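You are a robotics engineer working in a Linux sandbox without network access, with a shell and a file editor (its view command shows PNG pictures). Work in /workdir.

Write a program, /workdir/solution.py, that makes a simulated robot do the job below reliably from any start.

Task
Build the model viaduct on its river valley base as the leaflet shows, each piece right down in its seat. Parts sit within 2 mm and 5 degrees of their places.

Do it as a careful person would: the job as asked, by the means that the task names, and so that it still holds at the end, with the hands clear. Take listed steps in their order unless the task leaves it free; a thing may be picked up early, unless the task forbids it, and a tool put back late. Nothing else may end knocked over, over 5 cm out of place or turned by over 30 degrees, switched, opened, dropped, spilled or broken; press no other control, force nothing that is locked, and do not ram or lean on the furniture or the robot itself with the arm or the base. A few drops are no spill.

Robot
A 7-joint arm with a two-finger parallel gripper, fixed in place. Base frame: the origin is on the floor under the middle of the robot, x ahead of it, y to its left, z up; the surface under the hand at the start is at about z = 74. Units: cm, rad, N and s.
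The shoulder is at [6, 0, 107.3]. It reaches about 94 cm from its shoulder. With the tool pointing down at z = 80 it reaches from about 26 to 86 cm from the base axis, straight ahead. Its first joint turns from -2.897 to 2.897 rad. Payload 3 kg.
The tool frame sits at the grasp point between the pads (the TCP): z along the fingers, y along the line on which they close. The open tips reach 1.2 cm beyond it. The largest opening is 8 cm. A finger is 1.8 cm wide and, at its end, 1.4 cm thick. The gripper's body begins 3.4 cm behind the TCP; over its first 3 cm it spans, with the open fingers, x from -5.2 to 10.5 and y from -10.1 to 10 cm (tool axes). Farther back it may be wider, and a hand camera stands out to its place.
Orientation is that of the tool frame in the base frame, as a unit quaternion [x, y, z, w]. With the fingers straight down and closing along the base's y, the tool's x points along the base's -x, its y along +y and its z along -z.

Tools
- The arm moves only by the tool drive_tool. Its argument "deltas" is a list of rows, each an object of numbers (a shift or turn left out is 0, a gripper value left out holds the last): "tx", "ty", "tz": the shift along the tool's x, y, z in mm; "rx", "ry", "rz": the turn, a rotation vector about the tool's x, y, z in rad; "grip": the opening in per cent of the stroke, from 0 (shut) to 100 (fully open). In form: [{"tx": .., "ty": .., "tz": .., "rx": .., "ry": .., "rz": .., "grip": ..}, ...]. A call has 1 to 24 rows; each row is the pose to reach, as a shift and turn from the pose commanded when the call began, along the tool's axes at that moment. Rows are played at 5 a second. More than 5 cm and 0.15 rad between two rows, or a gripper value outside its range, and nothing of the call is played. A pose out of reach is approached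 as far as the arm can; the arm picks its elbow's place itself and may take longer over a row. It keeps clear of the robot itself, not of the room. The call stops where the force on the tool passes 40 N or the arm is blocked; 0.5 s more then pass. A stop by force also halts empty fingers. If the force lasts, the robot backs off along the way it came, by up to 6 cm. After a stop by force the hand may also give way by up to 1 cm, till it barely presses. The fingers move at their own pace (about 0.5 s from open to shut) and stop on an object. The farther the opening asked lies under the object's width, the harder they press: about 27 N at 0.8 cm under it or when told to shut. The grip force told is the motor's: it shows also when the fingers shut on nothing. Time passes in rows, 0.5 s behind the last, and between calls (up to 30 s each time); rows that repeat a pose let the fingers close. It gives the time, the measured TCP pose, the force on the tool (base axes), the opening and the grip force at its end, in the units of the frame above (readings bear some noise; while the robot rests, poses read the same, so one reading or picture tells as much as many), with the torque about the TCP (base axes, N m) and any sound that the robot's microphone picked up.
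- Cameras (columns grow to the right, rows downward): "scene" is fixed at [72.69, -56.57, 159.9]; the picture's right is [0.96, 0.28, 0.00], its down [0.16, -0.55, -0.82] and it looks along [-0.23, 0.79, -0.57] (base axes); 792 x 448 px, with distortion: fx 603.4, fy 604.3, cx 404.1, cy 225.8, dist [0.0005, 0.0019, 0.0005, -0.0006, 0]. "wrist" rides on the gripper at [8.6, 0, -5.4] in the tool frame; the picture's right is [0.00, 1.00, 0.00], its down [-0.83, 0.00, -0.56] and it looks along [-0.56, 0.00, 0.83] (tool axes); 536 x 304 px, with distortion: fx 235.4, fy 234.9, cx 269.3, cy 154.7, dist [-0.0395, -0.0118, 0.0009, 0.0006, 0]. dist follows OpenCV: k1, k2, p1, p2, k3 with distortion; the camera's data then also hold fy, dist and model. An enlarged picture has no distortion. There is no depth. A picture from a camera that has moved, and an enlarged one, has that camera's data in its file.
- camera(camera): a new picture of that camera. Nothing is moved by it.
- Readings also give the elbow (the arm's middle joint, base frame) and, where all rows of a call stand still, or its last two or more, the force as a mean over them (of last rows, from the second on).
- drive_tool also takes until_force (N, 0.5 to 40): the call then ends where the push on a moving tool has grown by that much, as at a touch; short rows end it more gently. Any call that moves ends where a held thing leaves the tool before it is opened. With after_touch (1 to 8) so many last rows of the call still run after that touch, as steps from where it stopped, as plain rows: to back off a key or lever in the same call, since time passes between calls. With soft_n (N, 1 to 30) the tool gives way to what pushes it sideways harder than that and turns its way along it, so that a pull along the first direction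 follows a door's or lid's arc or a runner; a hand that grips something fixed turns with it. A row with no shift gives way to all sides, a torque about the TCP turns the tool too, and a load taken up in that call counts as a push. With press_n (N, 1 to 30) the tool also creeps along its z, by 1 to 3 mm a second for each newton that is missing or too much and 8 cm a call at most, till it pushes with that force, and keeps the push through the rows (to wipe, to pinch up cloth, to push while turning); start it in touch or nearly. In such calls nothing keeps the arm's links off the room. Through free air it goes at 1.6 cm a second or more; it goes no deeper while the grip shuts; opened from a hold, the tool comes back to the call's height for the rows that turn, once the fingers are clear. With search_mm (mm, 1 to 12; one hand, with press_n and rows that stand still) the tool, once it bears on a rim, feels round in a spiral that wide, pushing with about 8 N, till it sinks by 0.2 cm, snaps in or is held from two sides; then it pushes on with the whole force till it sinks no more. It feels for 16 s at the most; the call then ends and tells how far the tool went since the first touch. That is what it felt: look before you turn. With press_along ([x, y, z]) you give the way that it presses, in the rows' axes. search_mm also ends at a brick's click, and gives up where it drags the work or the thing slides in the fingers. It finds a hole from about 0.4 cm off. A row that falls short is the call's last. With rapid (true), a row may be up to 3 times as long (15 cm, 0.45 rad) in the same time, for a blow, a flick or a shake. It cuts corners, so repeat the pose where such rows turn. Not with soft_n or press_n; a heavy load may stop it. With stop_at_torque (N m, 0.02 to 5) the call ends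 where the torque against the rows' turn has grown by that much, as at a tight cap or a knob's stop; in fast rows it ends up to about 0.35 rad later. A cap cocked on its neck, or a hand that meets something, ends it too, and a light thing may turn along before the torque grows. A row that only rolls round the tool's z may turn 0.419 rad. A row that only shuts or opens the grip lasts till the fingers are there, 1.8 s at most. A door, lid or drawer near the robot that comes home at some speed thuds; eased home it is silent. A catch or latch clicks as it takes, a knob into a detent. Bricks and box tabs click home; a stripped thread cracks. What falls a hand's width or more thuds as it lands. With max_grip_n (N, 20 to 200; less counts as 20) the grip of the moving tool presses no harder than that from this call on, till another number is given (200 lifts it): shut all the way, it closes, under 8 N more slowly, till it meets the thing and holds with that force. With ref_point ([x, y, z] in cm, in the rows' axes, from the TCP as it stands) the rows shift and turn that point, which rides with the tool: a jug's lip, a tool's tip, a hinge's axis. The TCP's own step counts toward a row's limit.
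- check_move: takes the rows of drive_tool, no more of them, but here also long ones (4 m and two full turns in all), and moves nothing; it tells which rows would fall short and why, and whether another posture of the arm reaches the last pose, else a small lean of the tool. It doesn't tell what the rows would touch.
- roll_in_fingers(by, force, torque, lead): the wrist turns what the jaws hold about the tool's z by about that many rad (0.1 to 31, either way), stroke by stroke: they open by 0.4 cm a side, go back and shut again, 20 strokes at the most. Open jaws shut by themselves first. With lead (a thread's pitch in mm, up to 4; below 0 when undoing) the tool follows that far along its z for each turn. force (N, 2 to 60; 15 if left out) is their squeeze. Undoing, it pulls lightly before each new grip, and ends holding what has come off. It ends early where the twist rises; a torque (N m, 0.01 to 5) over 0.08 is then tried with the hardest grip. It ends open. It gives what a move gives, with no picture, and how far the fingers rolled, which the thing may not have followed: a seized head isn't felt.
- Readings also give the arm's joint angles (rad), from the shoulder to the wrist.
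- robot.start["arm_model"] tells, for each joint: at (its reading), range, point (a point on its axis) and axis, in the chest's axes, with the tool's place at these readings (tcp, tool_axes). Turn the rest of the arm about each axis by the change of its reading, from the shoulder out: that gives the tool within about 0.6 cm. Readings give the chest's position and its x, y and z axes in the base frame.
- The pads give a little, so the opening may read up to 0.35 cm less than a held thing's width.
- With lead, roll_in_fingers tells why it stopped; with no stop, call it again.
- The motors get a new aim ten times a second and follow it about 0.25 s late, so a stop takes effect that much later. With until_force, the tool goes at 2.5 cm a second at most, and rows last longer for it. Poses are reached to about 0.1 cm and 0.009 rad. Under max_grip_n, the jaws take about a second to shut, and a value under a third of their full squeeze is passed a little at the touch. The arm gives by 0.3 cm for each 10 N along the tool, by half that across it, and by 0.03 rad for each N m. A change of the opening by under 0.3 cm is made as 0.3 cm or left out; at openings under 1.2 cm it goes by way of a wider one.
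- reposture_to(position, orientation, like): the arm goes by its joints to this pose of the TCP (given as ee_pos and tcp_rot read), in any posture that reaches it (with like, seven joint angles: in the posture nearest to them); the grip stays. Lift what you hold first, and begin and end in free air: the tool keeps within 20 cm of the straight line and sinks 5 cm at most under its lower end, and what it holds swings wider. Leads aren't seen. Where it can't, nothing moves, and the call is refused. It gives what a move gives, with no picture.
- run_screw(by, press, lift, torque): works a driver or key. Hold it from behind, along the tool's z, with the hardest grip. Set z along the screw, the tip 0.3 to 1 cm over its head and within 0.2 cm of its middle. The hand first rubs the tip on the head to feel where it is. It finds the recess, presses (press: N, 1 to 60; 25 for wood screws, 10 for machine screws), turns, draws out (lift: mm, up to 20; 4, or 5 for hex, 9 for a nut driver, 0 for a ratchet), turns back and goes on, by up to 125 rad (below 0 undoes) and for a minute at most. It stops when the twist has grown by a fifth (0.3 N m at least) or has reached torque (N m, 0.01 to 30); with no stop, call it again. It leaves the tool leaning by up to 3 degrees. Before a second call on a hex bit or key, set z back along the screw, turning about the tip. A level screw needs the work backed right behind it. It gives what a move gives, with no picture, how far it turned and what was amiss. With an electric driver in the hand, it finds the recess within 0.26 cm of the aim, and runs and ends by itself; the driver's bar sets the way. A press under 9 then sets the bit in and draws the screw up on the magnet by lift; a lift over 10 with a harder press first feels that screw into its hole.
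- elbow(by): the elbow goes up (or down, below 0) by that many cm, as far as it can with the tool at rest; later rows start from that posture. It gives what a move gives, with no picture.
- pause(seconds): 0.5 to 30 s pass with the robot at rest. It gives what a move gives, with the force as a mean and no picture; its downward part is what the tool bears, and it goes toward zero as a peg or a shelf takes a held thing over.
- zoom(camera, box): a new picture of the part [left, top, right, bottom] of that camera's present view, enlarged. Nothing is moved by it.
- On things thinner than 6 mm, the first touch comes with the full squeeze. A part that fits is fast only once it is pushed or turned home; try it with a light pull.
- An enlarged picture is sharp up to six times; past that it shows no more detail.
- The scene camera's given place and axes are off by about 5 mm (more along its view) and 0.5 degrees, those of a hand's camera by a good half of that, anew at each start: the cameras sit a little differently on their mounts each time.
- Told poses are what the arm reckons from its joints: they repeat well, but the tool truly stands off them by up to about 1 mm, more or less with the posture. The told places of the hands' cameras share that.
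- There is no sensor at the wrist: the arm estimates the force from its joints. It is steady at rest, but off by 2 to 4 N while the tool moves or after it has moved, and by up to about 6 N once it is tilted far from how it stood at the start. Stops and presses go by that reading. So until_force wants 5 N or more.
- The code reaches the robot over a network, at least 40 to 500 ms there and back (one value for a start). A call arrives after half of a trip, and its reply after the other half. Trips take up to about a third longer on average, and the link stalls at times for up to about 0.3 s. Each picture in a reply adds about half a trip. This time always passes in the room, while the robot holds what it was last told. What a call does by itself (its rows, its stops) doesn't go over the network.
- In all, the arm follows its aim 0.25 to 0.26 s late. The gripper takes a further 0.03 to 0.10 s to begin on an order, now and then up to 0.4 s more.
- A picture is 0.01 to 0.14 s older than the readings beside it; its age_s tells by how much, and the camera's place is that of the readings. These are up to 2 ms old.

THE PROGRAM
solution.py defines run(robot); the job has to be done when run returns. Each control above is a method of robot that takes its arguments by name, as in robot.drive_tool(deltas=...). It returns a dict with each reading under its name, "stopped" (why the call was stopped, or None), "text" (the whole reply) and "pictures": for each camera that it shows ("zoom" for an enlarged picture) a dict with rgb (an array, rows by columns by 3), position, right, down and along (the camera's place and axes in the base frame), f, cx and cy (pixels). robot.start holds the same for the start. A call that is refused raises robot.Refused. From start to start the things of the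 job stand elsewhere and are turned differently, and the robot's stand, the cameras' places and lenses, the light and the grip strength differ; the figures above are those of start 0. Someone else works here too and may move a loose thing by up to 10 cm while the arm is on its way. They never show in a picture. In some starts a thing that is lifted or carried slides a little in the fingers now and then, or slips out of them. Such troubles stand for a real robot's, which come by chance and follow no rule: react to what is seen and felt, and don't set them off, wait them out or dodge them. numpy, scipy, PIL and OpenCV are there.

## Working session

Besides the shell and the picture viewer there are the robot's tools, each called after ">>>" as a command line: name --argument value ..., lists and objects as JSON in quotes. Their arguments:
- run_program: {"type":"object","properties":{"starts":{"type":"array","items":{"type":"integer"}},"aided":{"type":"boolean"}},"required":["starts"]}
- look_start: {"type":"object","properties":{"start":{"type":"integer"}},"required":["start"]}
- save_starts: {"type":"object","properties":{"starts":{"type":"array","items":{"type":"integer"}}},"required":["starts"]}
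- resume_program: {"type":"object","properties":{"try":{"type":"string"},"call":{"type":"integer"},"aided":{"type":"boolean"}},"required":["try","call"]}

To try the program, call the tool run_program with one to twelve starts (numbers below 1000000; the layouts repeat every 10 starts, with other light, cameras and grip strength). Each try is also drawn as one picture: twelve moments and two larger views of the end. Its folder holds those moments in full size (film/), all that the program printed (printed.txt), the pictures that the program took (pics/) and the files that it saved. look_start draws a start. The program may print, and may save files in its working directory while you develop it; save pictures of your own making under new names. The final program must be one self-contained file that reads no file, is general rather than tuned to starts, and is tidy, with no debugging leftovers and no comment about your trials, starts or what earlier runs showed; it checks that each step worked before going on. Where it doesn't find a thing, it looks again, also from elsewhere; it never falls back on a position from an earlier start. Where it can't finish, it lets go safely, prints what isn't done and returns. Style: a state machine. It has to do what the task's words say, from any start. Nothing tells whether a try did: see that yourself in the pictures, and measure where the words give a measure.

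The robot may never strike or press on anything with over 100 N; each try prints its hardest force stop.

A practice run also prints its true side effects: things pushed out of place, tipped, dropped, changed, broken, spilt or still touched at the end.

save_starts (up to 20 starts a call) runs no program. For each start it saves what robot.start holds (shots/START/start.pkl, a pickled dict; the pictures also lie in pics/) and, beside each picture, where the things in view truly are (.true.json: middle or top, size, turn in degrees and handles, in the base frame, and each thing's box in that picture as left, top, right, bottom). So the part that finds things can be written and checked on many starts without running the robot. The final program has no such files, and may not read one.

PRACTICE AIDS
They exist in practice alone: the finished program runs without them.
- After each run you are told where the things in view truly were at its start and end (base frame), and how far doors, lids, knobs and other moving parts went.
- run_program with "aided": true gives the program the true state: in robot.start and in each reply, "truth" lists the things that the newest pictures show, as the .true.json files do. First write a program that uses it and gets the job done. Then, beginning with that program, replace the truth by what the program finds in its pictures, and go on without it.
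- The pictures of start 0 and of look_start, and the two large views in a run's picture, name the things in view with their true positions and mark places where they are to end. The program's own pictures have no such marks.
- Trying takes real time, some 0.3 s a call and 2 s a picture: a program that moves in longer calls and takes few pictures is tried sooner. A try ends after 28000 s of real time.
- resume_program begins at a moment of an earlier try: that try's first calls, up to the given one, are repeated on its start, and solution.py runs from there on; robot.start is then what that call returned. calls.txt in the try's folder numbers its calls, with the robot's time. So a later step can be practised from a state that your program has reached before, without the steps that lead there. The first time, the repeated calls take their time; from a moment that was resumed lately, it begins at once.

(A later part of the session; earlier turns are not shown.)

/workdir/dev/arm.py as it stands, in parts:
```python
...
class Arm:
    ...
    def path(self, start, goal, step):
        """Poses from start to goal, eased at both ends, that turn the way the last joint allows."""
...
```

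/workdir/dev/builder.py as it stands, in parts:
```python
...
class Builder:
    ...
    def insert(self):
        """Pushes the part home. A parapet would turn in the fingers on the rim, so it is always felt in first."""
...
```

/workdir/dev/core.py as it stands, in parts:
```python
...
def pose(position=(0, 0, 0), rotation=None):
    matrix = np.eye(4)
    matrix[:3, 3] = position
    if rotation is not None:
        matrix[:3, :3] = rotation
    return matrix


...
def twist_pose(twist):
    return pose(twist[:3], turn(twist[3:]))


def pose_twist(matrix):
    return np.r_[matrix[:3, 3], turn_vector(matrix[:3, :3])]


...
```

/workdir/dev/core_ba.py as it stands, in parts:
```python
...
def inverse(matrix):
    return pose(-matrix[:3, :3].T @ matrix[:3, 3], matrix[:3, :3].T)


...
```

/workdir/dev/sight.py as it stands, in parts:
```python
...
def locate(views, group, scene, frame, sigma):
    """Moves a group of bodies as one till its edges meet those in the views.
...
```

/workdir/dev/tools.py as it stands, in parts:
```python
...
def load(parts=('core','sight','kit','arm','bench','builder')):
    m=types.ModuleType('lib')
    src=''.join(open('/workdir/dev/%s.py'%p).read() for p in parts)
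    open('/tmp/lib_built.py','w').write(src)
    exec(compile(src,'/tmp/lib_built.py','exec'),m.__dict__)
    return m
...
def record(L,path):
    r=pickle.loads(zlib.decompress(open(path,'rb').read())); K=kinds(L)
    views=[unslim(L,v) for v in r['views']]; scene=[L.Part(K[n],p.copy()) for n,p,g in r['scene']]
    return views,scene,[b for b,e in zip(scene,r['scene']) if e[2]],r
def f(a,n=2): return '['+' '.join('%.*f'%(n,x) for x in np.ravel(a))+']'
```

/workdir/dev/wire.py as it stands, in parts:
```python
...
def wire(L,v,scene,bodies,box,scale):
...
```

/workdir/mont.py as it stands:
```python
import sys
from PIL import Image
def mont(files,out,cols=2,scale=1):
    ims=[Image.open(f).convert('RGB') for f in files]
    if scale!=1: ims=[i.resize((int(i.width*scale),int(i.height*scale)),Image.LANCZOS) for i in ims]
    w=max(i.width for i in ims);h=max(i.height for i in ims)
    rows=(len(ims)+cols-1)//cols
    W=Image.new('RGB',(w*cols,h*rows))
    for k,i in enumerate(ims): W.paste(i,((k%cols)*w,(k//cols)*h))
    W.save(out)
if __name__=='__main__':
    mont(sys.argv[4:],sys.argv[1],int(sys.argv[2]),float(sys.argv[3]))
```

```bash
cd /workdir; cat dev/bench.py dev/devhook.py dev/hk_touch.py dev/from.sh dev/lg.py dev/build.sh dev/trailer.py
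```

```text
# ---------------------------------------------------------------- the bench, and planning


def cheapest_first(rated):
    return sorted((entry for entry in rated if entry[0] < np.inf), key=lambda entry: entry[0])


class Transfer:
    """One piece's way to its seat (`step` is its place in the leaflet) or to a stopover on a tray.

    `gripped` is the part's pose in the tool's frame since it last moved in the fingers, `held` the latest measure."""

    def __init__(self, part, grip, openings, goal, step=None):
        self.part, self.grip, self.goal, self.step = part, grip, goal, step
        self.taking, self.leaving = openings
        self.origin, self.tries = part.pose, 0
        self.gripped = self.held = inverse(grip.tool)


class Bench:
    """What is known of the things on the table, and how the hand can get at them."""

    def __init__(self, arm):
        self.arm = arm
        self.base, self.trays, self.loose, self.built = None, [], [], {}

    @property
    def model(self):
        return [self.base, *self.built.values()] if self.base else []

    @property
    def things(self):
        return self.model + self.trays + self.loose

    @property
    def next_step(self):
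        return min(set(range(len(LEAFLET))) - set(self.built), default=None)

    def others(self, part):
        return [thing for thing in self.things if thing is not part]

    def seat(self, step):
        return self.base.pose @ LEAFLET[step][1]

    def lay_flat(self, base_pose):
        """Puts the base, with all that is built on it, level on the table."""
        self.base.pose = flat_pose(*base_pose[:2, 3], TABLE, yaw_of(base_pose))
        for step, part in self.built.items():
            part.pose = self.seat(step)

    def enter(self, part, step):
        self.loose.remove(part)
        self.built[step] = part
        self.lay_flat(self.base.pose)

    def bed(self, part):
        """Lays a part that is nearly level, and nearly on the ground, exactly so."""
        level = part.turned(turn_onto(part.up, UP))
        level = raised(level, -self.room(apply(level, part.kind.skin), self.model + self.trays))
        if offset(level, part.pose, part.shape.hull) < 0.27:
            part.pose = level

    def missing(self, kind):
        wanted = sum(piece is kind and step not in self.built for step, (piece, _) in enumerate(LEAFLET))
        return wanted - sum(part.kind is kind for part in self.loose)

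    def ground(self, middle, radius, pitch):
        """Spots round a point on which something could lie, by the material there."""
        size = int(2 * radius / pitch) + 1
        camera = pose((*middle[:2], TABLE + 2000), tool_axes(0))
        view = View(np.zeros((size, size, 3)), 2000 / pitch, (size / 2, size / 2), camera)
        rendering = Rendering(view, self.model + self.trays + [Body(TOP, pose(UP * TABLE))])
        pixels = np.indices((size, size)).reshape(2, -1).T
        pixels = pixels[np.linalg.norm(pixels - view.centre, axis=1) < size / 2]
        faces, rays = rendering.at(pixels), view.rays(pixels)
        spots = apply(camera, rays / np.einsum("ij,ij->i", rays, rendering.planes[faces])[:, None])
        materials = rendering.materials[faces]
        return {MATERIALS[index]: spots[materials == index] for index in set(materials)}

    def room(self, points, scene):
        return min([points[:, 2].min() - TABLE] + [body.distance(points, 1.5).min() for body in scene])

    def headroom(self, points, scene, margin):
        """How far points have to rise to be over everything that stands near or under them."""
        rise = TABLE + margin - points[:, 2].min()
        for body in scene:
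            corners = body.corners
            sides = ConvexHull(corners[:, :2]).equations
            over = (points[:, :2] @ sides[:, :2].T + sides[:, 2]).max(axis=1) < margin
            if over.any():
                rise = max(rise, corners[:, 2].max() + margin - points[over, 2].min())
        return rise

    def opening(self, part, grip, scene):
        """How wide the fingers can open round a part where it is; None if the hand or arm has no room there."""
        tool = part.in_jaws(grip) @ grip.tool
        palm = apply(tool, PALM_SKIN)
        if self.room(palm, scene) < 0.6 or part.distance(palm).min() < 0.25:
            return None
        if self.arm.forearm_room(tool, np.vstack([body.corners for body in scene])) < 1.0:
            return None
        for play in (1.8, 1.2, 0.7, 3.2):
            gap = min(grip.width + play, STROKE)
            fingers = apply(tool, finger_skin(gap))
            way_in = np.vstack([fingers + UP * height for height in (0, 1.5, 3)])
            if self.room(way_in, scene) > 0.12 and part.distance(way_in, 0.5).min() > 0.12:
                return gap
        return None

    def ways_to_take(self, part, grips, scene):
        """Yields (cost, grip, opening), the easiest first."""
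        rated = [(grip.cost + self.arm.strain(part.in_jaws(grip) @ grip.tool), grip) for grip in grips]
        for cost, grip in cheapest_first(rated):
            opening = self.opening(part, grip, scene)
            if opening:
                yield cost, grip, opening

    def neighbours(self, step):
        """The sides, along the viaduct, at which a seat is hemmed in, and how high over it."""
        kind, seat = LEAFLET[step][0], self.seat(step)
        skin = apply(raised(seat, kind.entry + 0.3), kind.skin)
        found = {side: part.corners[:, 2].max() - seat[2, 3] for side, part in product(SIDES, self.built.values())
                 if part.distance(skin + self.base.pose[:3, 0] * side * 0.3, 0.1).min() < 0}
        return list(found), max(found.values(), default=0.0)

    def to_seat(self, parts, step):
        """The easiest way to carry one of some parts straight to a seat."""
        kind, rated = LEAFLET[step][0], []
        in_the_way = {part for part in self.loose if part.overlaps([Part(kind, self.seat(step))], depth=0)}
        parts = [part for part in parts if part.kind is kind and part.lie == 0 and in_the_way <= {part}]
        for part, end, grip in product(parts, kind.ends, kind.grips):
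            cost = sum(self.arm.strain(place @ grip.tool) for place in (part.in_jaws(grip), self.seat(step) @ end))
            rated.append((cost + grip.cost, part, end, grip))
        for _, part, end, grip in cheapest_first(rated):
            scene = self.others(part)
            taking = self.opening(part, grip, scene)
            leaving = taking and self.opening(Part(kind, self.seat(step) @ end), grip, scene)
            if leaving:
                return Transfer(part, grip, (taking, leaving), LEAFLET[step][1] @ end, step)
        return None

    def free_places(self, part, lie):
        """Poses on the trays at which a part would lie clear of everything else."""
        kind, scene = part.kind, self.others(part)
        for tray in self.trays:
            length, width = tray.shape.high[:2] * 2
            for yaw in np.arange(12) * np.pi / 6:
                lying = flat_pose(0, 0, TRAY, yaw) @ kind.lies[lie]
                span = np.abs(apply(lying, kind.shape.hull)[:, :2]).max(axis=0) * 2 + 1
                if span[0] > length or span[1] > width:
                    continue
                for spot in spots_in(np.eye(4), length - span[0], width - span[1], 2.5):
                    place = tray.pose @ pose(spot) @ lying
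                    skin = apply(place, kind.skin)
                    skin = skin[skin[:, 2] < TABLE + TRAY + 1.5] + UP * 0.3
                    if tray.distance(skin).min() > 0.15 and all(
                            body.distance(skin, 1.5).min() >= 1.5 for body in scene if body is not tray):
                        yield place

    def placing(self, part, ways, lie, onward):
        """The easiest of some ways to lay a part on a tray such that one of the onward grips can take it there."""
        scene, rated = self.others(part), []
        for place in self.free_places(part, lie) if ways and onward else ():
            later, then = min(((self.arm.strain(place @ grip.tool) + grip.cost, grip) for grip in onward),
                              key=lambda entry: entry[0])
            later += 0.02 * offset(place, part.pose)
            rated += [(later + cost + self.arm.strain(place @ grip.tool), place, grip, taking, then)
                      for cost, grip, taking in ways if later < np.inf]
        for _, place, grip, taking, then in cheapest_first(rated):
            stand_in = Part(part.kind, place)
            leaving = self.opening(stand_in, grip, scene)
            if leaving and self.opening(stand_in, then, scene):
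                return Transfer(part, grip, (taking, leaving), place)
        return None

    def to_stopover(self, parts):
        """A way to move the first movable of some parts to where, and how, it is better to take."""
        for part in parts:
            for grips, lie, onward in stopover_plans(part.kind, part.lie) if part.stopovers < 6 else ():
                ways = list(islice(self.ways_to_take(part, grips, self.others(part)), 6))
                transfer = self.placing(part, ways, lie, onward)
                if transfer:
                    return transfer
        return None

    def shut_in(self, step):
        """The loose parts that can be taken now, but no longer once a step is done."""
        piece = Part(LEAFLET[step][0], self.seat(step))
        return [part for part in self.loose if part.kind is not piece.kind and part.lie == 0
                and not any(self.ways_to_take(part, part.kind.grips, self.others(part) + [piece]))
                and any(self.ways_to_take(part, part.kind.grips, self.others(part)))]

    def strays(self):
        """The loose parts that have fallen over or lie on the model."""
        into_base = inverse(self.base.pose)
        return [part for part in self.loose if part.lie or
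                (np.abs(apply(into_base @ part.pose, part.kind.skin)) < self.base.shape.high + 0.5)[:, :2].all(1).any()]

    def plan(self, step):
        """The next transfer towards a step. Strays, and parts that the step would shut in, come first."""
        strays = self.strays()
        parts = [part for part in self.loose if part.kind is LEAFLET[step][0]]
        return (self.to_seat(strays, step) or self.to_stopover(strays + self.shut_in(step))
                or self.to_seat(parts, step) or self.to_stopover(parts))
"""dev-only logging: log.txt, overlays in dbg/, pickled views, state snapshots for resume"""
import os, time, json, pickle, types, traceback, io, zlib
import numpy as np, cv2
import tools
class Stop(Exception): pass
def f(a,n=2): return '['+' '.join('%.*f'%(n,x) for x in np.ravel(a))+']'
def wrap(G):
    L=types.SimpleNamespace(**G)
    def run(robot):
        cfg=json.load(open('/workdir/dev/cfg.json'))
        os.makedirs('dbg',exist_ok=True); os.makedirs('snap',exist_ok=True)
        fh=open('log.txt','w'); t0=time.time(); S=types.SimpleNamespace(calls=0,n=0,clock=0,state='',depth=0,notes=[])
        def log(*a): print(*a,file=fh,flush=True)
        statics={}
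        for k in [v for v in G.values() if isinstance(v,L.Kind)]+list(L.TRAYS):
            statics['k'+k.name]=k; statics['s'+k.name]=k.shape
            for i,g in enumerate(k.grips): statics['g%s%d'%(k.name,i)]=g
        statics['top']=L.TOP; statics['finger']=L.FINGER; statics['palm']=L.PALM
        for k,v in G.items():
            if isinstance(v,type) and v.__module__==L.Kind.__module__: statics['c'+k]=v
        class Proxy:
            Refused=robot.Refused; start=robot.start
            def __getattr__(s,name):
                fn=getattr(robot,name)
                def call(**kw):
                    S.calls+=1; r=fn(**kw); S.clock=r.get('clock',S.clock)
                    if name!='zoom' and 'ee_pos' in r:
                        opt={k:v for k,v in kw.items() if k!='deltas'}
                        T=L.pose(r['ee_pos'],L.Rotation.from_quat(r['tcp_rot']).as_matrix())
                        log('   #%d %s n=%d %s -> %s yaw%.1f lean%.1f F%s gap%.2f/%.0f'%(S.calls,name[:5],len(kw.get('deltas',())),opt or '',f(r['ee_pos']),np.degrees(L.yaw_of(T)),np.degrees(np.arccos(min(1,-T[2,2]))),f(r['contact_force'],1),r['finger_gap'],r['gripper_force']),'J'+f(r['joint angles'],1) if cfg.get('joints') else '',('STOP '+str(r['stopped'])) if r['stopped'] else '', ('SOUND '+str(r['sound'])) if r.get('sound') else '')
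                        if r['stopped'] or cfg.get('text'): log('      TEXT',r['text'][:260].replace('\n',' | '))
                    return r
                return call
        proxy=Proxy(); statics['robot']=proxy
        names={id(v):k[1:] for k,v in statics.items() if k[0]=='s'}
        ids={id(v):k for k,v in statics.items()}
        class P(pickle.Pickler):
            def persistent_id(s,o): return ids.get(id(o))
        class U(pickle.Unpickler):
            def persistent_load(s,k): return statics[k]
        def dump(o,path):
            b=io.BytesIO(); P(b).dump(o); open(path,'wb').write(zlib.compress(b.getvalue(),1))
        def slim(v): return dict(rgb=v.rgb.astype(np.uint8),f=v.f,centre=v.centre,pose=v.pose,screens=[('finger' if b.shape is L.FINGER else 'palm' if b.shape is L.PALM else 'link',b.pose) for b in v.screens])
        loc0,search0,cal0=G['locate'],G['search'],G['calibrate']
        def locate(views,group,scene,frame,sigma,*a,**k):
            if S.depth: return loc0(views,group,scene,frame,sigma,*a,**k)
            before=group[0].pose.copy(); t=time.time()
            rec=dict(views=[slim(v) for v in views],scene=[(names[id(b.shape)],b.pose.copy(),b in group) for b in list(scene)+[g for g in group if g not in scene]],frame=frame,sigma=sigma) if cfg.get('record') else None
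            q=loc0(views,group,scene,frame,sigma,*a,**k); S.n+=1
            tw=L.pose_twist(L.inverse(frame)@group[0].pose@L.inverse(before)@frame)
            name=names[id(group[0].shape)]+('' if hasattr(group[0],'kind') else '(cam)')
            log('   L%03d %s q=%.2f d=%s r=%s (%.1fs)'%(S.n,name,q,f(tw[:3]),f(np.degrees(tw[3:]),1),time.time()-t))
            if rec: rec['q']=q; open('dbg/%03d.pkl'%S.n,'wb').write(zlib.compress(pickle.dumps(rec),1))
            if cfg.get('overlay') or q<0.6:
                sc=[b for b in scene if b not in group]+list(group)
                tools.grid([tools.overlay(L,v,sc,1,group,'L%d %s %s %.2f'%(S.n,S.state,name,q)) for v in views],min(2,len(views)),'dbg/%03d.jpg'%S.n)
            return q
        def search(views,kind,scene,spots,*a,**k):
            S.depth+=1; t=time.time()
            try: r=search0(views,kind,scene,spots,*a,**k)
            finally: S.depth-=1
            log('   search %s spots=%d views=%d (%.1fs):'%(kind.name,sum(map(len,spots.values())),len(views),time.time()-t),' '.join(f(p.pose[:3,3])+'%.1f'%np.degrees(L.yaw_of(p.pose))+('' if p.pose[2,2]>.99 else 'TILT%.0f'%np.degrees(np.arccos(np.clip(p.pose[2,2],-1,1)))) for p in r))
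            return r
        def calibrate(views,bodies,known):
            t=time.time(); S.n+=1
            if cfg.get('record'): open('dbg/%03d_cal.pkl'%S.n,'wb').write(zlib.compress(pickle.dumps(dict(views=[slim(v) for v in views],scene=[(b.kind.name,b.pose.copy(),True) for b in bodies],known=known)),1))
            c=cal0(views,bodies,known); rise=0; tw=L.pose_twist(known@c)
            log('   calibrate %s %s rise %.3f (%.1fs)'%(f(tw[:3],3),f(tw[3:],4),rise,time.time()-t))
            if cfg.get('overlay'): tools.grid([tools.overlay(L,v,bodies,1) for v in views],3,'dbg/%03d_cal.jpg'%S.n)
            return c
        G.update(locate=locate,search=search,calibrate=calibrate)
        B=L.Builder; sb0=B.setback; fo0=L.Arm.follow
        def follow(self,poses,*a,**k):
            r=fo0(self,poses,*a,**k); log('      miss',f(self.tool[:3,3]-poses[-1][:3,3]),f(L.turn_vector(self.tool[:3,:3]@poses[-1][:3,:3].T)*1000,0)) if len(poses) else 0; return r
        L.Arm.follow=follow
        def setback(self,reason,*a,**k):
            log('!! SETBACK',reason); S.notes.append('%d:%s'%(len(self.bench.built),reason)); return sb0(self,reason,*a,**k)
        B.setback=setback
        try:
            if cfg.get('resume'):
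                b=B.__new__(B); d,name=U(io.BytesIO(zlib.decompress(open(cfg['resume'],'rb').read()))).load(); b.__dict__.update(d)
                [b.__dict__.setdefault(k,v) for k,v in dict(last_seen={},surveyed=True,door_known=False,fresh_starts=L.Counter()).items()]; [p.__dict__.setdefault("stopovers",0) for p in b.bench.things]; b.job and [b.job.__dict__.setdefault(k,v) for k,v in dict(tries=0,gripped=b.job.held,origin=b.job.part.pose).items()]
                state=getattr(b,cfg.get('resume_state') or name); S.calls=int(os.path.basename(cfg['resume']).split('_')[0])
            else:
                b=B(proxy); state=b.first_state() if hasattr(b,'first_state') else b.find_base
                for fr in b.cameras.frames.values(): fr.rgb=None
            while state:
                S.state=state.__name__; j=b.job
                log('%s  [built %d, clock %.0f, real %.0f, call %d]'%(S.state.upper(),len(b.bench.built),S.clock,time.time()-t0,S.calls),
                    '%s step %s at %s lean %.0f open %s'%(j.part.kind.name,j.step,f(j.part.pose[:3,3]),np.degrees(np.arccos(-j.grip.tool[2,2])),f([j.taking,j.leaving],1)) if j and S.state=='approach' else '')
                if S.state in cfg.get('snap',['select','align']): dump((b.__dict__,S.state),'snap/%04d_%s.pkl'%(S.calls,S.state))
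                if S.state=='select' and len(b.bench.built)>=cfg.get('stop_built',99): break
                if len(S.notes)>cfg.get('max_setbacks',99): break
                if 'hook' in cfg:
                    import importlib; state=importlib.import_module(cfg['hook']).before(L,b,state,S,log,cfg) or state
                state=b.advance(state) if hasattr(b,'advance') else state()
            print('built %d calls %d clock %.0f real %.0f'%(len(b.bench.built),S.calls,S.clock,time.time()-t0),'; '.join(S.notes)[:600])
        except Exception:
            log(traceback.format_exc()); print(traceback.format_exc()[-900:])
        finally:
            G.update(locate=loc0,search=search0,calibrate=cal0); B.setback=sb0; L.Arm.follow=fo0; fh.close()
    return run
import numpy as np
from tools import f
def before(L,b,state,S,log,cfg):
    if state.__name__!='insert': return
    arm,job=b.arm,b.job; R=b.bench.base.pose[:3,:3]; home=b.hover(0); rot=arm.aim[:3,:3]
    def go(dx,dy,h,step,**k):
        return arm.move(L.pose(home[:3,3]+R@(dx,dy,0)+L.UP*h,rot),step,**k)
    for dx,dy in cfg['grid']:
        go(dx,dy,1.2,0.4); go(dx,dy,0.85,0.2)
        p0=(arm.tool[:3,3]-home[:3,3])@R
        keep=L.pose(home[:3,3]+R@(dx,dy,0)+L.UP*0.3,rot)
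        path=arm.path(arm.aim,keep,0.2)+[keep]*3
        rows=[dict(zip(("tx","ty","tz","rx","ry","rz"),(L.pose_twist(L.inverse(arm.aim)@p)*(10,10,10,1,1,1)).tolist())) for p in path]
        r=arm.robot.drive_tool(deltas=rows); arm.note(r); arm.aim=keep
        log('TOUCH want',f([dx,dy]),'over',f(p0),'at',f((arm.tool[:3,3]-home[:3,3])@R),'F',f(np.array(r['contact_force'])@R,1),'T',f(np.array(r['wrist_torque'])@R))
        rows=[dict(zip(("tx","ty","tz","rx","ry","rz"),(L.pose_twist(L.inverse(arm.aim)@p)*(10,10,10,1,1,1)).tolist())) for p in arm.path(keep,L.raised(keep,0.9),0.3)]
        arm.note(arm.robot.drive_tool(deltas=rows)); arm.aim=L.raised(keep,0.9)
    b.cameras.look('wrist')
    return lambda: None
#!/bin/sh
# from.sh RUN built_from [built_to]
n=$(grep "built $2," /workdir/runs/$1/log.txt | head -1 | sed 's/.*call \([0-9]*\)\].*/\1/')
m=$(grep "built ${3:-99}," /workdir/runs/$1/log.txt | head -1 | sed 's/.*call \([0-9]*\)\].*/\1/')
python3 /workdir/dev/lg.py $1 $n ${m:-9999} | sed 's/-0\.0\([] ]\)/0\1/g; s/ 0\.0\([] ]\)/ 0\1/g; s/changed by as much as was asked/rose/' | cut -c1-130
import sys,re
# lg.py RUN from_call to_call : compact log
run=sys.argv[1]; a=int(sys.argv[2]) if len(sys.argv)>2 else 0; b=int(sys.argv[3]) if len(sys.argv)>3 else 1e9
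call=0
for l in open(f'/workdir/runs/{run}/log.txt'):
    m=re.search(r'#(\d+) |call (\d+)\]',l)
    if m: call=int(m.group(1) or m.group(2))
    if not a<=call<=b or 'TEXT' in l or ' miss ' in l: continue
    l=l.rstrip().replace("{'until_force': ","uf").replace('}','').replace(' drive ',' ').replace('stopped in row','row').replace('the force on the tool','F')
    l=re.sub(r' \(\d\.\ds\)','',l); l=re.sub(r'  \[built (\d+), clock (\d+), real \d+, call \d+\]',r' b\1 t\2',l); l=re.sub('; the commanded.*','',l)
    if len(sys.argv)<5: l=re.sub(r' J\[.*?\]','',l)
    print(l[:210])
#!/bin/sh
# build.sh dev|final
cd /workdir/dev
cat core.py sight.py kit.py arm.py bench.py builder.py > ../solution.py
[ "$1" = final ] || cat trailer.py >> ../solution.py
python3 -m py_compile ../solution.py && wc -l ../solution.py


# ================= DEV TRAILER (never part of the final file) =================
import sys as _sys
_sys.path.insert(0, '/workdir/dev')
import devhook as _devhook
run = _devhook.wrap(globals())
```

```bash
cd /workdir; sh dev/from.sh 021_start44 5 6 | head -150
```

```text
SELECT b5 t204
APPROACH b5 t204 abutment step 5 at [73.17 31.73 74.57] lean 16 open [7.6 7.6]
   #102 n=24  -> [67.92 36.96 95.66] yaw-103.0 lean10.4 F[-1.1 -0.4 0.4] gap7.57/0
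   #103 n=16  -> [73.17 31.72 92.29] yaw-36.1 lean15.9 F[-3.2 -1.9 1.2] gap7.57/0
   L052 abutment q=0.65 d=[0.01 0.08 -0.03] r=[0 -0.1 0.1]
   L053 abutment q=0.65 d=[0.01 -0.00 -0.00] r=[0.0 0 0]
GRASP b5 t215
   #105 n=13 uf8 -> [73.11 31.69 86.46] yaw-36.2 lean15.9 F[-3.5 0.4 1.9] gap7.57/0
   #106 n=2  -> [73.10 31.68 86.49] yaw-36.0 lean16.2 F[-2.0 -1.9 -0.4] gap5.77/41
   L054 abutment q=0.58 d=[-0.02 0.01 -0.09] r=[-0.2 -0.1 0]
   L055 abutment q=0.68 d=[0.00 0.00 -0.01] r=[-0.1 0 0]
CARRY b5 t220
   #108 n=3  -> [73.10 31.70 87.91] yaw-36.0 lean16.2 F[-0.9 -0.7 -1.8] gap5.74/42
   #109 n=24  -> [38.27 70.74 106.55] yaw-48.7 lean16.0 F[-2.6 -0.8 0] gap5.74/42
   #110 n=9  -> [35.06 74.46 91.38] yaw-50.1 lean16.0 F[-2.2 -1.8 3.0] gap5.74/42
ALIGN b5 t231
   L056 base q=0.89 d=[0.03 0.02 0.00] r=[0.0 0 0]
   L057 abutment q=0.17 d=[-0.00 -0.01 0.17] r=[-0.6 0 0.2]
   L058 abutment q=0.40 d=[0.07 -0.05 1.17] r=[-0.7 -0.2 -0.2]
   L059 abutment q=0.50 d=[0.01 0.00 -0.01] r=[0 0 -0.1]
   L060 abutment q=0.22 d=[-0.05 -0.02 0.04] r=[0.2 -3.5 -0.1]
   L061 abutment q=0.43 d=[0.19 -0.01 0.90] r=[-0.3 -5.8 0]
   L062 abutment q=0.43 d=[0.00 -0.00 0.00] r=[-0.1 0 0]
!! SETBACK the abutment is not to be seen over its seat
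LOOK_ASIDE b5 t231
   #113 n=5  -> [29.68 69.95 92.28] yaw-50.2 lean15.7 F[-3.7 0.4 0.2] gap5.74/42
   L063 base q=0.91 d=[0.00 0.00 0.01] r=[0.0 0 0]
   L064 abutment q=0.41 d=[0.13 -0.03 0.98] r=[0.3 -5.6 0.1]
   L065 abutment q=0.42 d=[0.00 0.00 0.01] r=[0 0 0.1]
   L066 abutment q=0.17 d=[-0.00 -0.01 0.20] r=[-0.6 0 0.1]
   L067 abutment q=0.42 d=[0.14 -0.03 0.97] r=[0.3 -5.7 0.2]
   L068 abutment q=0.43 d=[-0.00 -0.00 0.01] r=[0.0 0 0.1]
CARRY b5 t235
   #116 n=3  -> [29.67 69.98 93.74] yaw-50.2 lean15.7 F[-1.5 -0.2 -0.7] gap5.74/42
   #117 n=5  -> [35.07 74.37 92.31] yaw-50.2 lean10.5 F[-2.7 -1.2 1.8] gap5.74/43
ALIGN b5 t239
   L069 base q=0.91 d=[-0.03 0.01 0.01] r=[0.0 0 0.0]
   L070 abutment q=0.48 d=[-0.01 0.00 0.02] r=[-0.6 -0.1 0]
   L071 abutment q=0.48 d=[-0.00 0.00 0.00] r=[-0.1 0 0]
   L072 abutment q=0.47 d=[-0.00 0.00 0.01] r=[-0.6 -0.1 0]
   L073 abutment q=0.48 d=[-0.00 -0.00 0.01] r=[-0.1 0 0]
   L074 abutment q=0.32 d=[-0.02 0.00 0.05] r=[-0.1 2.4 0.1]
   L075 abutment q=0.51 d=[-0.00 0.00 0.00] r=[0 0 0]
   L076 abutment q=0.48 d=[-0.02 0.01 0.02] r=[-0.6 -0.1 0.1]
   L077 abutment q=0.47 d=[0.00 -0.00 0.00] r=[-0.1 0 0]
   #120 n=2 uf8 -> [35.10 74.29 92.38] yaw-49.9 lean10.4 F[-0.4 -0.2 -0.4] gap5.74/42
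   L078 base q=0.93 d=[0.00 -0.01 0.01] r=[0.0 0 0.0]
   L079 abutment q=0.47 d=[-0.00 0.00 0.00] r=[-0.6 -0.1 0]
   L080 abutment q=0.47 d=[-0.00 0.00 0.01] r=[-0.1 0 0]
   L081 abutment q=0.46 d=[-0.01 0.00 0.01] r=[-0.6 -0.1 0]
   L082 abutment q=0.47 d=[-0.00 0.00 0.00] r=[-0.1 0 0]
   L083 abutment q=0.32 d=[-0.01 0.00 0.04] r=[-0.2 2.5 0.1]
   L084 abutment q=0.51 d=[-0.00 0.00 0.00] r=[0 0 0.0]
   L085 abutment q=0.46 d=[-0.03 0.00 0.03] r=[-0.6 0 0.0]
   L086 abutment q=0.48 d=[0.00 0.00 -0.00] r=[-0.2 0 0]
   #123 n=2 uf7 -> [35.06 74.30 91.84] yaw-49.9 lean10.5 F[-2.9 0.2 -0.7] gap5.74/42
   L087 base q=0.93 d=[0.00 0.01 -0.01] r=[0 0 0.0]
   L088 abutment q=0.48 d=[-0.01 0.00 0.01] r=[-0.5 -0.1 -0.1]
   L089 abutment q=0.48 d=[-0.00 -0.00 0.01] r=[-0.1 0 0]
   L090 abutment q=0.48 d=[-0.01 0.00 0.01] r=[-0.5 -0.1 -0.1]
   L091 abutment q=0.47 d=[-0.00 0.00 0.00] r=[-0.1 0 0]
   L092 abutment q=0.48 d=[-0.01 0.00 0.01] r=[-0.5 -0.1 -0.1]
   L093 abutment q=0.48 d=[-0.00 -0.00 0.00] r=[-0.1 0 0]
   L094 abutment q=0.47 d=[-0.02 0.00 0.02] r=[-0.5 0 -0.1]
   L095 abutment q=0.47 d=[0.00 0.00 0.00] r=[-0.1 0 0]
INSERT b5 t246
   #126 n=15 uf14.0 -> [34.99 74.35 91.47] yaw-50.0 lean10.1 F[-3.3 -1.3 1.0] gap5.74/41 STOP row 11: F rose
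BACK_OFF b5 t251
   #127 n=2  -> [34.98 74.29 92.23] yaw-50.1 lean10.2 F[-0.1 0 0.4] gap5.74/42
!! SETBACK the abutment does not go down into its seat
LOOK_ASIDE b5 t252
   #128 n=5  -> [29.61 69.78 93.25] yaw-50.1 lean10.2 F[-0.4 0.5 1.2] gap5.74/42
   L096 base q=0.91 d=[0.06 0.00 0.02] r=[0 0 0]
   L097 abutment q=0.45 d=[0.01 0.01 -0.04] r=[0.3 -0.1 0.3]
   L098 abutment q=0.44 d=[0.00 0.00 -0.00] r=[0.1 0 0.0]
   L099 abutment q=0.45 d=[0.00 0.01 -0.03] r=[0.5 -0.1 0.3]
   L100 abutment q=0.44 d=[0.00 0.00 -0.00] r=[0.1 0 0]
   L101 abutment q=0.45 d=[0.03 0.01 -0.06] r=[0.3 -0.2 0.3]
   L102 abutment q=0.44 d=[-0.00 0.00 0.00] r=[0.2 0 0.0]
CARRY b5 t254
   #131 n=3  -> [29.60 69.76 94.73] yaw-50.1 lean10.2 F[-2.7 0 -1.5] gap5.74/42
   #132 n=6  -> [34.98 74.44 92.34] yaw-49.5 lean10.4 F[-1.4 -0.3 0.4] gap5.74/42
ALIGN b5 t259
   L103 base q=0.91 d=[-0.04 -0.01 0.02] r=[0.0 0 0.0]
   L104 abutment q=0.47 d=[-0.00 0.00 0.02] r=[-0.3 0 0]
   L105 abutment q=0.47 d=[-0.00 -0.00 0.00] r=[0.1 0 0]
   L106 abutment q=0.47 d=[0.00 0.00 0.02] r=[-0.2 0 0.1]
   L107 abutment q=0.47 d=[-0.00 -0.00 0.00] r=[0.0 0 0]
   L108 abutment q=0.47 d=[-0.01 -0.00 0.03] r=[-0.3 0 0]
   L109 abutment q=0.46 d=[-0.00 -0.00 0.00] r=[0.1 0 0]
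   L110 abutment q=0.46 d=[-0.04 -0.00 0.06] r=[-0.5 0.1 -0.1]
   L111 abutment q=0.47 d=[-0.00 0.00 0.00] r=[-0.1 0 0]
   #135 n=2 uf7 -> [35.09 74.44 91.87] yaw-49.5 lean10.4 F[-2.8 0.2 0.1] gap5.74/42
   L112 base q=0.91 d=[-0.00 -0.01 0.00] r=[0 0 0.0]
   L113 abutment q=0.46 d=[0.00 -0.00 0.02] r=[-0.1 0 0.1]
   L114 abutment q=0.46 d=[0.00 -0.00 -0.00] r=[0 0 0]
   L115 abutment q=0.46 d=[0.01 -0.00 0.01] r=[-0.2 0 0.2]
   L116 abutment q=0.46 d=[0.00 0.00 0.00] r=[0.0 0 0]
   L117 abutment q=0.46 d=[0.02 -0.00 -0.00] r=[-0.2 -0.1 0.2]
   L118 abutment q=0.46 d=[0.00 0.00 0.00] r=[0.0 0 0]
   L119 abutment q=0.46 d=[0.02 -0.00 -0.00] r=[-0.3 -0.1 0.2]
   L120 abutment q=0.46 d=[0.00 -0.00 -0.00] r=[0.0 0 0.0]
INSERT b5 t263
   #138 n=6 uf10 -> [35.11 74.43 91.50] yaw-49.6 lean10.4 F[-1.9 0.7 1.2] gap5.74/42 STOP row 6: F rose
BACK_OFF b5 t267
   #139 n=2  -> [35.15 74.37 92.24] yaw-49.6 lean10.4 F[-2.7 -0.5 -0.2] gap5.74/42
!! SETBACK the abutment does not go down into its seat
LOOK_ASIDE b5 t268
   #140 n=5  -> [29.76 69.89 93.23] yaw-49.1 lean10.1 F[-0.7 0.9 1.0] gap5.74/42
   L121 base q=0.85 d=[0.00 0.02 -0.00] r=[0.0 0 0]
   L122 abutment q=0.45 d=[0.01 0.00 -0.00] r=[0.1 -0.1 0.3]
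   L123 abutment q=0.45 d=[-0.00 -0.00 0.00] r=[0.0 0 0.1]
   L124 abutment q=0.45 d=[-0.00 -0.00 0.01] r=[0.0 0 0.3]
   L125 abutment q=0.44 d=[-0.00 0.00 -0.00] r=[0.1 0 0.0]
   L126 abutment q=0.44 d=[0.01 0.00 -0.00] r=[0.0 -0.1 0.3]
   L127 abutment q=0.45 d=[-0.00 0.00 0.01] r=[0.1 0 0.1]
CARRY b5 t270
   #143 n=3  -> [29.74 69.91 94.80] yaw-49.1 lean10.1 F[-0.9 -1.8 -1.5] gap5.74/42
   #144 n=6  -> [35.10 74.45 92.31] yaw-49.1 lean10.1 F[-1.3 -0.7 -0.4] gap5.74/42
ALIGN b5 t275
   L128 base q=0.91 d=[-0.02 -0.02 0.02] r=[0.0 0 0]
   L129 abutment q=0.47 d=[-0.00 -0.00 0.03] r=[-0.5 0 0]
   L130 abutment q=0.46 d=[-0.00 0.00 0.00] r=[-0.1 0 0]
   L131 abutment q=0.46 d=[0.00 -0.00 0.02] r=[-0.4 0 0]
   L132 abutment q=0.46 d=[-0.00 -0.00 0.00] r=[-0.1 0 0]
   L133 abutment q=0.47 d=[-0.00 -0.00 0.02] r=[-0.4 0 0.0]
   L134 abutment q=0.46 d=[-0.00 0.00 0.00] r=[0 0 0]
   L135 abutment q=0.46 d=[-0.02 -0.00 0.04] r=[-0.5 0.1 0]
   L136 abutment q=0.46 d=[-0.00 -0.00 0.00] r=[-0.1 0 0]
   #147 n=2 uf7 -> [35.26 74.50 91.85] yaw-49.1 lean10.1 F[-1.8 -0.4 0.6] gap5.74/42
   L137 base q=0.89 d=[0.00 0.01 0.01] r=[0 0 0.0]
   L138 abutment q=0.47 d=[0.00 -0.00 0.01] r=[-0.3 0 -0.1]
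   L139 abutment q=0.47 d=[-0.00 0.00 0.00] r=[-0.1 0 0]
   L140 abutment q=0.47 d=[0.00 -0.00 0.02] r=[-0.4 0 -0.1]
   L141 abutment q=0.47 d=[0.00 0.00 -0.00] r=[0 0 0]
   L142 abutment q=0.46 d=[0.00 -0.00 0.02] r=[-0.3 0 -0.1]
   L143 abutment q=0.47 d=[0.00 0.00 0.00] r=[-0.1 0 0]
   L144 abutment q=0.46 d=[-0.00 -0.00 0.03] r=[-0.3 0 0]
   L145 abutment q=0.47 d=[0.00 -0.00 -0.00] r=[-0.1 0 -0.1]
INSERT b5 t279
   #150 n=15 uf14.0 -> [35.17 74.54 91.49] yaw-49.1 lean10.3 F[-1.9 -0.4 3.5] gap5.74/42 STOP row 10: F rose
BACK_OFF b5 t284
   #151 n=2  -> [35.10 74.45 92.25] yaw-49.1 lean10.1 F[-1.5 -1.4 0] gap5.74/42
!! SETBACK the abutment does not go down into its seat
LOOK_ASIDE b5 t285
   #152 n=5  -> [29.72 69.95 93.23] yaw-49.1 lean10.1 F[-2.6 0 -0.8] gap5.74/42
   L146 base q=0.90 d=[0.04 0.01 0.00] r=[0.0 0 0]
   L147 abutment q=0.45 d=[-0.01 -0.01 0.01] r=[0.1 0 0.3]
   L148 abutment q=0.45 d=[0.00 -0.00 -0.00] r=[0.0 0 0.1]
   L149 abutment q=0.45 d=[-0.00 -0.01 0.01] r=[0.1 0 0.3]
```

```bash
cd /workdir; ls runs/021_start44/dbg | head -40; python3 mont.py /tmp/m.png 1 0.9 runs/021_start44/dbg/054.jpg runs/021_start44/dbg/057.jpg runs/021_start44/dbg/059.jpg runs/021_start44/dbg/062.jpg; cat dev/tools.py dev/wire.py dev/sub.py
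```

```text
001.jpg
001.pkl
002_cal.pkl
003.pkl
004_cal.pkl
005.pkl
006.pkl
007.pkl
008.pkl
009.pkl
010.pkl
011.pkl
012.pkl
013.pkl
014.pkl
015.pkl
016.pkl
017.pkl
018.pkl
019.pkl
020.pkl
021.pkl
022.pkl
023.pkl
024.pkl
025.jpg
025.pkl
026.jpg
026.pkl
027.pkl
028.pkl
029.pkl
030.pkl
031.pkl
032.pkl
033.pkl
034.pkl
035.pkl
036.pkl
037.pkl
"""dev-only drawing helpers; takes the module namespace of the built program"""
import numpy as np, cv2, pickle, os, time, types
def load(parts=('core','sight','kit','arm','bench','builder')):
    m=types.ModuleType('lib')
    src=''.join(open('/workdir/dev/%s.py'%p).read() for p in parts)
    open('/tmp/lib_built.py','w').write(src)
    exec(compile(src,'/tmp/lib_built.py','exec'),m.__dict__)
    return m
def overlay(L,view,bodies,scale=2,group=None,text=None):
    R=L.Rendering(view,bodies)
    im=cv2.resize(view.rgb.astype(np.uint8),None,fx=scale,fy=scale,interpolation=cv2.INTER_CUBIC)
    group=[b for b in (group if group is not None else bodies) if b in R.first]
    if group:
        E=L.Edges(R,group)
        if len(E.points):
            s,w=L.nearest_steps(E.read(4),np.zeros(len(E.points)),1.6)
            for p,n,ww,tr in zip(view.project(E.points),E.normal,w/E.trust,E.trust):
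                t=np.array([-n[1],n[0]])*3.5; f=lambda q:tuple(np.round(((q+.5)*scale-.5)*16).astype(int).tolist())
                cv2.line(im,f(p-t),f(p+t),((0,255,255) if tr==1 else (0,255,0)) if ww>.3 else ((255,0,0) if tr==1 else (255,0,255)),1,cv2.LINE_AA,4)
    if text: cv2.putText(im,text,(4,14),cv2.FONT_HERSHEY_SIMPLEX,.45,(0,0,0),3,cv2.LINE_AA); cv2.putText(im,text,(4,14),cv2.FONT_HERSHEY_SIMPLEX,.45,(255,255,0),1,cv2.LINE_AA)
    return im
def grid(ims,cols,out):
    h=max(i.shape[0] for i in ims);w=max(i.shape[1] for i in ims)
    W=np.zeros((h*((len(ims)+cols-1)//cols),w*cols,3),np.uint8)
    for k,i in enumerate(ims): W[k//cols*h:k//cols*h+i.shape[0],k%cols*w:k%cols*w+i.shape[1]]=i
    cv2.imwrite(out,W[...,::-1])
def toview(L,p,corr=np.eye(4)):
    rgb=p['rgb']
    if p.get('dist') is not None and np.any(p['dist']):
        K=np.array([[p['f'],0,p['cx']-.5],[0,p.get('fy',p['f']),p['cy']-.5],[0,0,1]]); K2=K.copy(); K2[1,1]=p['f']
        rgb=cv2.undistort(rgb,K,np.array(p['dist'],float),None,K2)
    return L.View(rgb,p['f'],(p['cx']-.5,p['cy']-.5),L.camera_pose(p)@corr)
import zlib
def kinds(L): return {k.name:k for k in [v for v in L.__dict__.values() if isinstance(v,L.Kind)]+list(L.TRAYS)}
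def unslim(L,d):
    v=L.View(d['rgb'],d['f'],d['centre'],d['pose'].copy()); v.screens=[L.Body(L.FINGER if n=='finger' else L.PALM,p) for n,p in d['screens']]; return v
def record(L,path):
    r=pickle.loads(zlib.decompress(open(path,'rb').read())); K=kinds(L)
    views=[unslim(L,v) for v in r['views']]; scene=[L.Part(K[n],p.copy()) for n,p,g in r['scene']]
    return views,scene,[b for b,e in zip(scene,r['scene']) if e[2]],r
def f(a,n=2): return '['+' '.join('%.*f'%(n,x) for x in np.ravel(a))+']'
import sys; sys.path.insert(0,'/workdir/dev'); import tools, numpy as np, cv2
def wire(L,v,scene,bodies,box,scale):
    R=L.Rendering(v,scene); x0,y0,x1,y1=box
    im=cv2.resize(v.rgb[y0:y1,x0:x1].astype(np.uint8),None,fx=scale,fy=scale,interpolation=cv2.INTER_CUBIC)
    for b in bodies:
        P=L.apply(b.pose,b.shape.points)
        for e in b.shape.edges:
            a,c=P[e[0]],P[e[1]]; n=int(np.linalg.norm(a-c)/0.08)+2
            pts=a+np.linspace(0,1,n)[:,None]*(c-a); lo=v.local(pts); px=v.pixels(lo)
            hid=np.min([np.einsum('ij,ij->i',R.planes[R.at(px+d)],lo) for d in ((1,0),(-1,0),(0,1),(0,-1))],axis=0)>1+0.03/lo[:,2].clip(1)
            for p in px[~hid&(lo[:,2]>1)]:
                q=((p-(x0,y0)+.5)*scale-.5); cv2.circle(im,(int(round(q[0])),int(round(q[1]))),1,(0,255,255),-1)
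    return im
def sub(fn,a,b,cnt=1):
    fn=fn if fn.startswith('/') else '/workdir/dev/'+fn
    s=open(fn).read(); assert a in s,(fn,a); open(fn,'w').write(s.replace(a,b,cnt))
def cut(fn,a,b,new):
    fn='/workdir/dev/'+fn; s=open(fn).read(); i=s.index(a); j=s.index(b,i) if b else len(s); open(fn,'w').write(s[:i]+new+s[j:])
```

View /tmp/m.png

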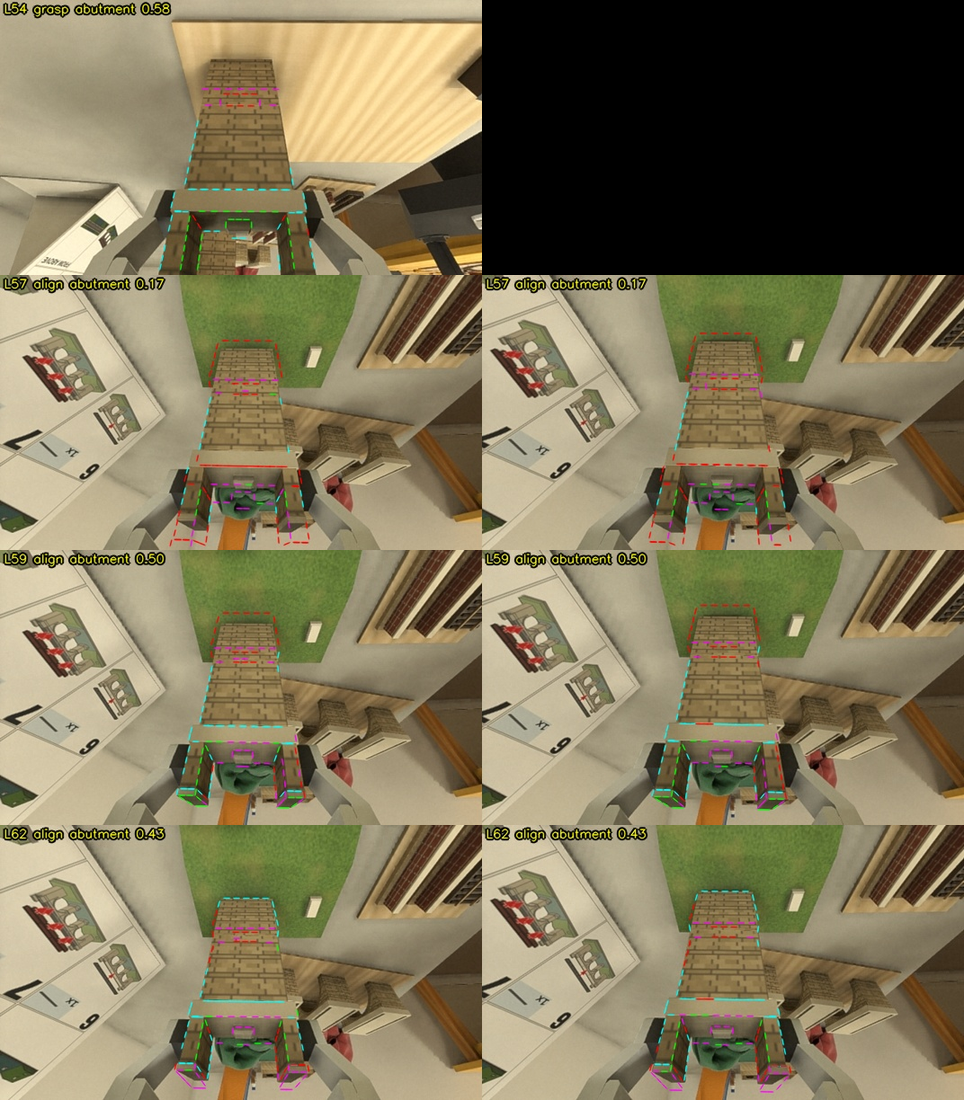

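```bash
cd /workdir; cat > /tmp/a.py <<'E'
import sys; sys.path.insert(0,'/workdir/dev')
import tools, numpy as np, cv2
from wire import wire
from tools import f
L=tools.load()
views,scene,group,r=tools.record(L,'runs/021_start44/dbg/057.pkl')
part=group[0]; p0=part.pose.copy(); T=r['frame']
res=[]
for x in (-0.6,-0.3,0,0.3,0.6):
  for z in (0.8,1.2,1.6):
    for ry in (-8,-4,0,4):
        part.pose=T@L.twist_pose(np.r_[x,0,z,0,np.radians(ry),0])@L.inverse(T)@p0
        q=L.locate(views[:1],[part],scene,T,np.array([.15,.05,.15,.012,.02,.012]))
        q=L.locate(views[:1],[part],scene,T,np.array([.08,.03,.08,.012,.01,.012]))
        tw=L.pose_twist(L.inverse(T)@part.pose@L.inverse(p0)@T)
        res.append((q,tw,part.pose))
res.sort(key=lambda e:-e[0])
for q,tw,_ in res[:14]: print('%.2f'%q,f(tw[:3]),f(np.degrees(tw[3:]),1))
part.pose=res[0][2]
cv2.imwrite('/tmp/w.png',wire(L,views[0],scene,[part],(170,50,370,304),4)[...,::-1])
E
python3 /tmp/a.py
```

```text
0.50 [0.14 -0.02 1.02] [0.1 -4.1 -0.0]
0.47 [0.13 -0.02 0.98] [-0.3 -5.6 -0.0]
0.47 [0.10 -0.02 1.01] [0.0 -5.3 0.0]
0.46 [0.16 -0.02 1.00] [0.1 -4.1 -0.0]
0.46 [0.12 -0.01 0.98] [-0.3 -5.6 -0.0]
0.46 [0.10 -0.02 1.02] [-0.4 -5.5 0.0]
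0.46 [0.15 -0.02 0.95] [-0.2 -5.7 -0.0]
0.45 [0.10 -0.02 1.01] [-0.4 -5.7 0.1]
0.45 [0.19 -0.00 0.90] [-0.3 -5.9 -0.0]
0.45 [0.21 0.00 0.88] [-0.4 -6.0 -0.0]
0.44 [0.32 0.04 0.78] [-0.2 -6.6 0.3]
0.44 [0.32 0.04 0.78] [-0.2 -6.6 0.3]
0.42 [0.35 0.05 0.75] [-0.3 -6.7 0.3]
0.42 [0.02 -0.03 1.09] [-0.4 -5.0 0.2]
```

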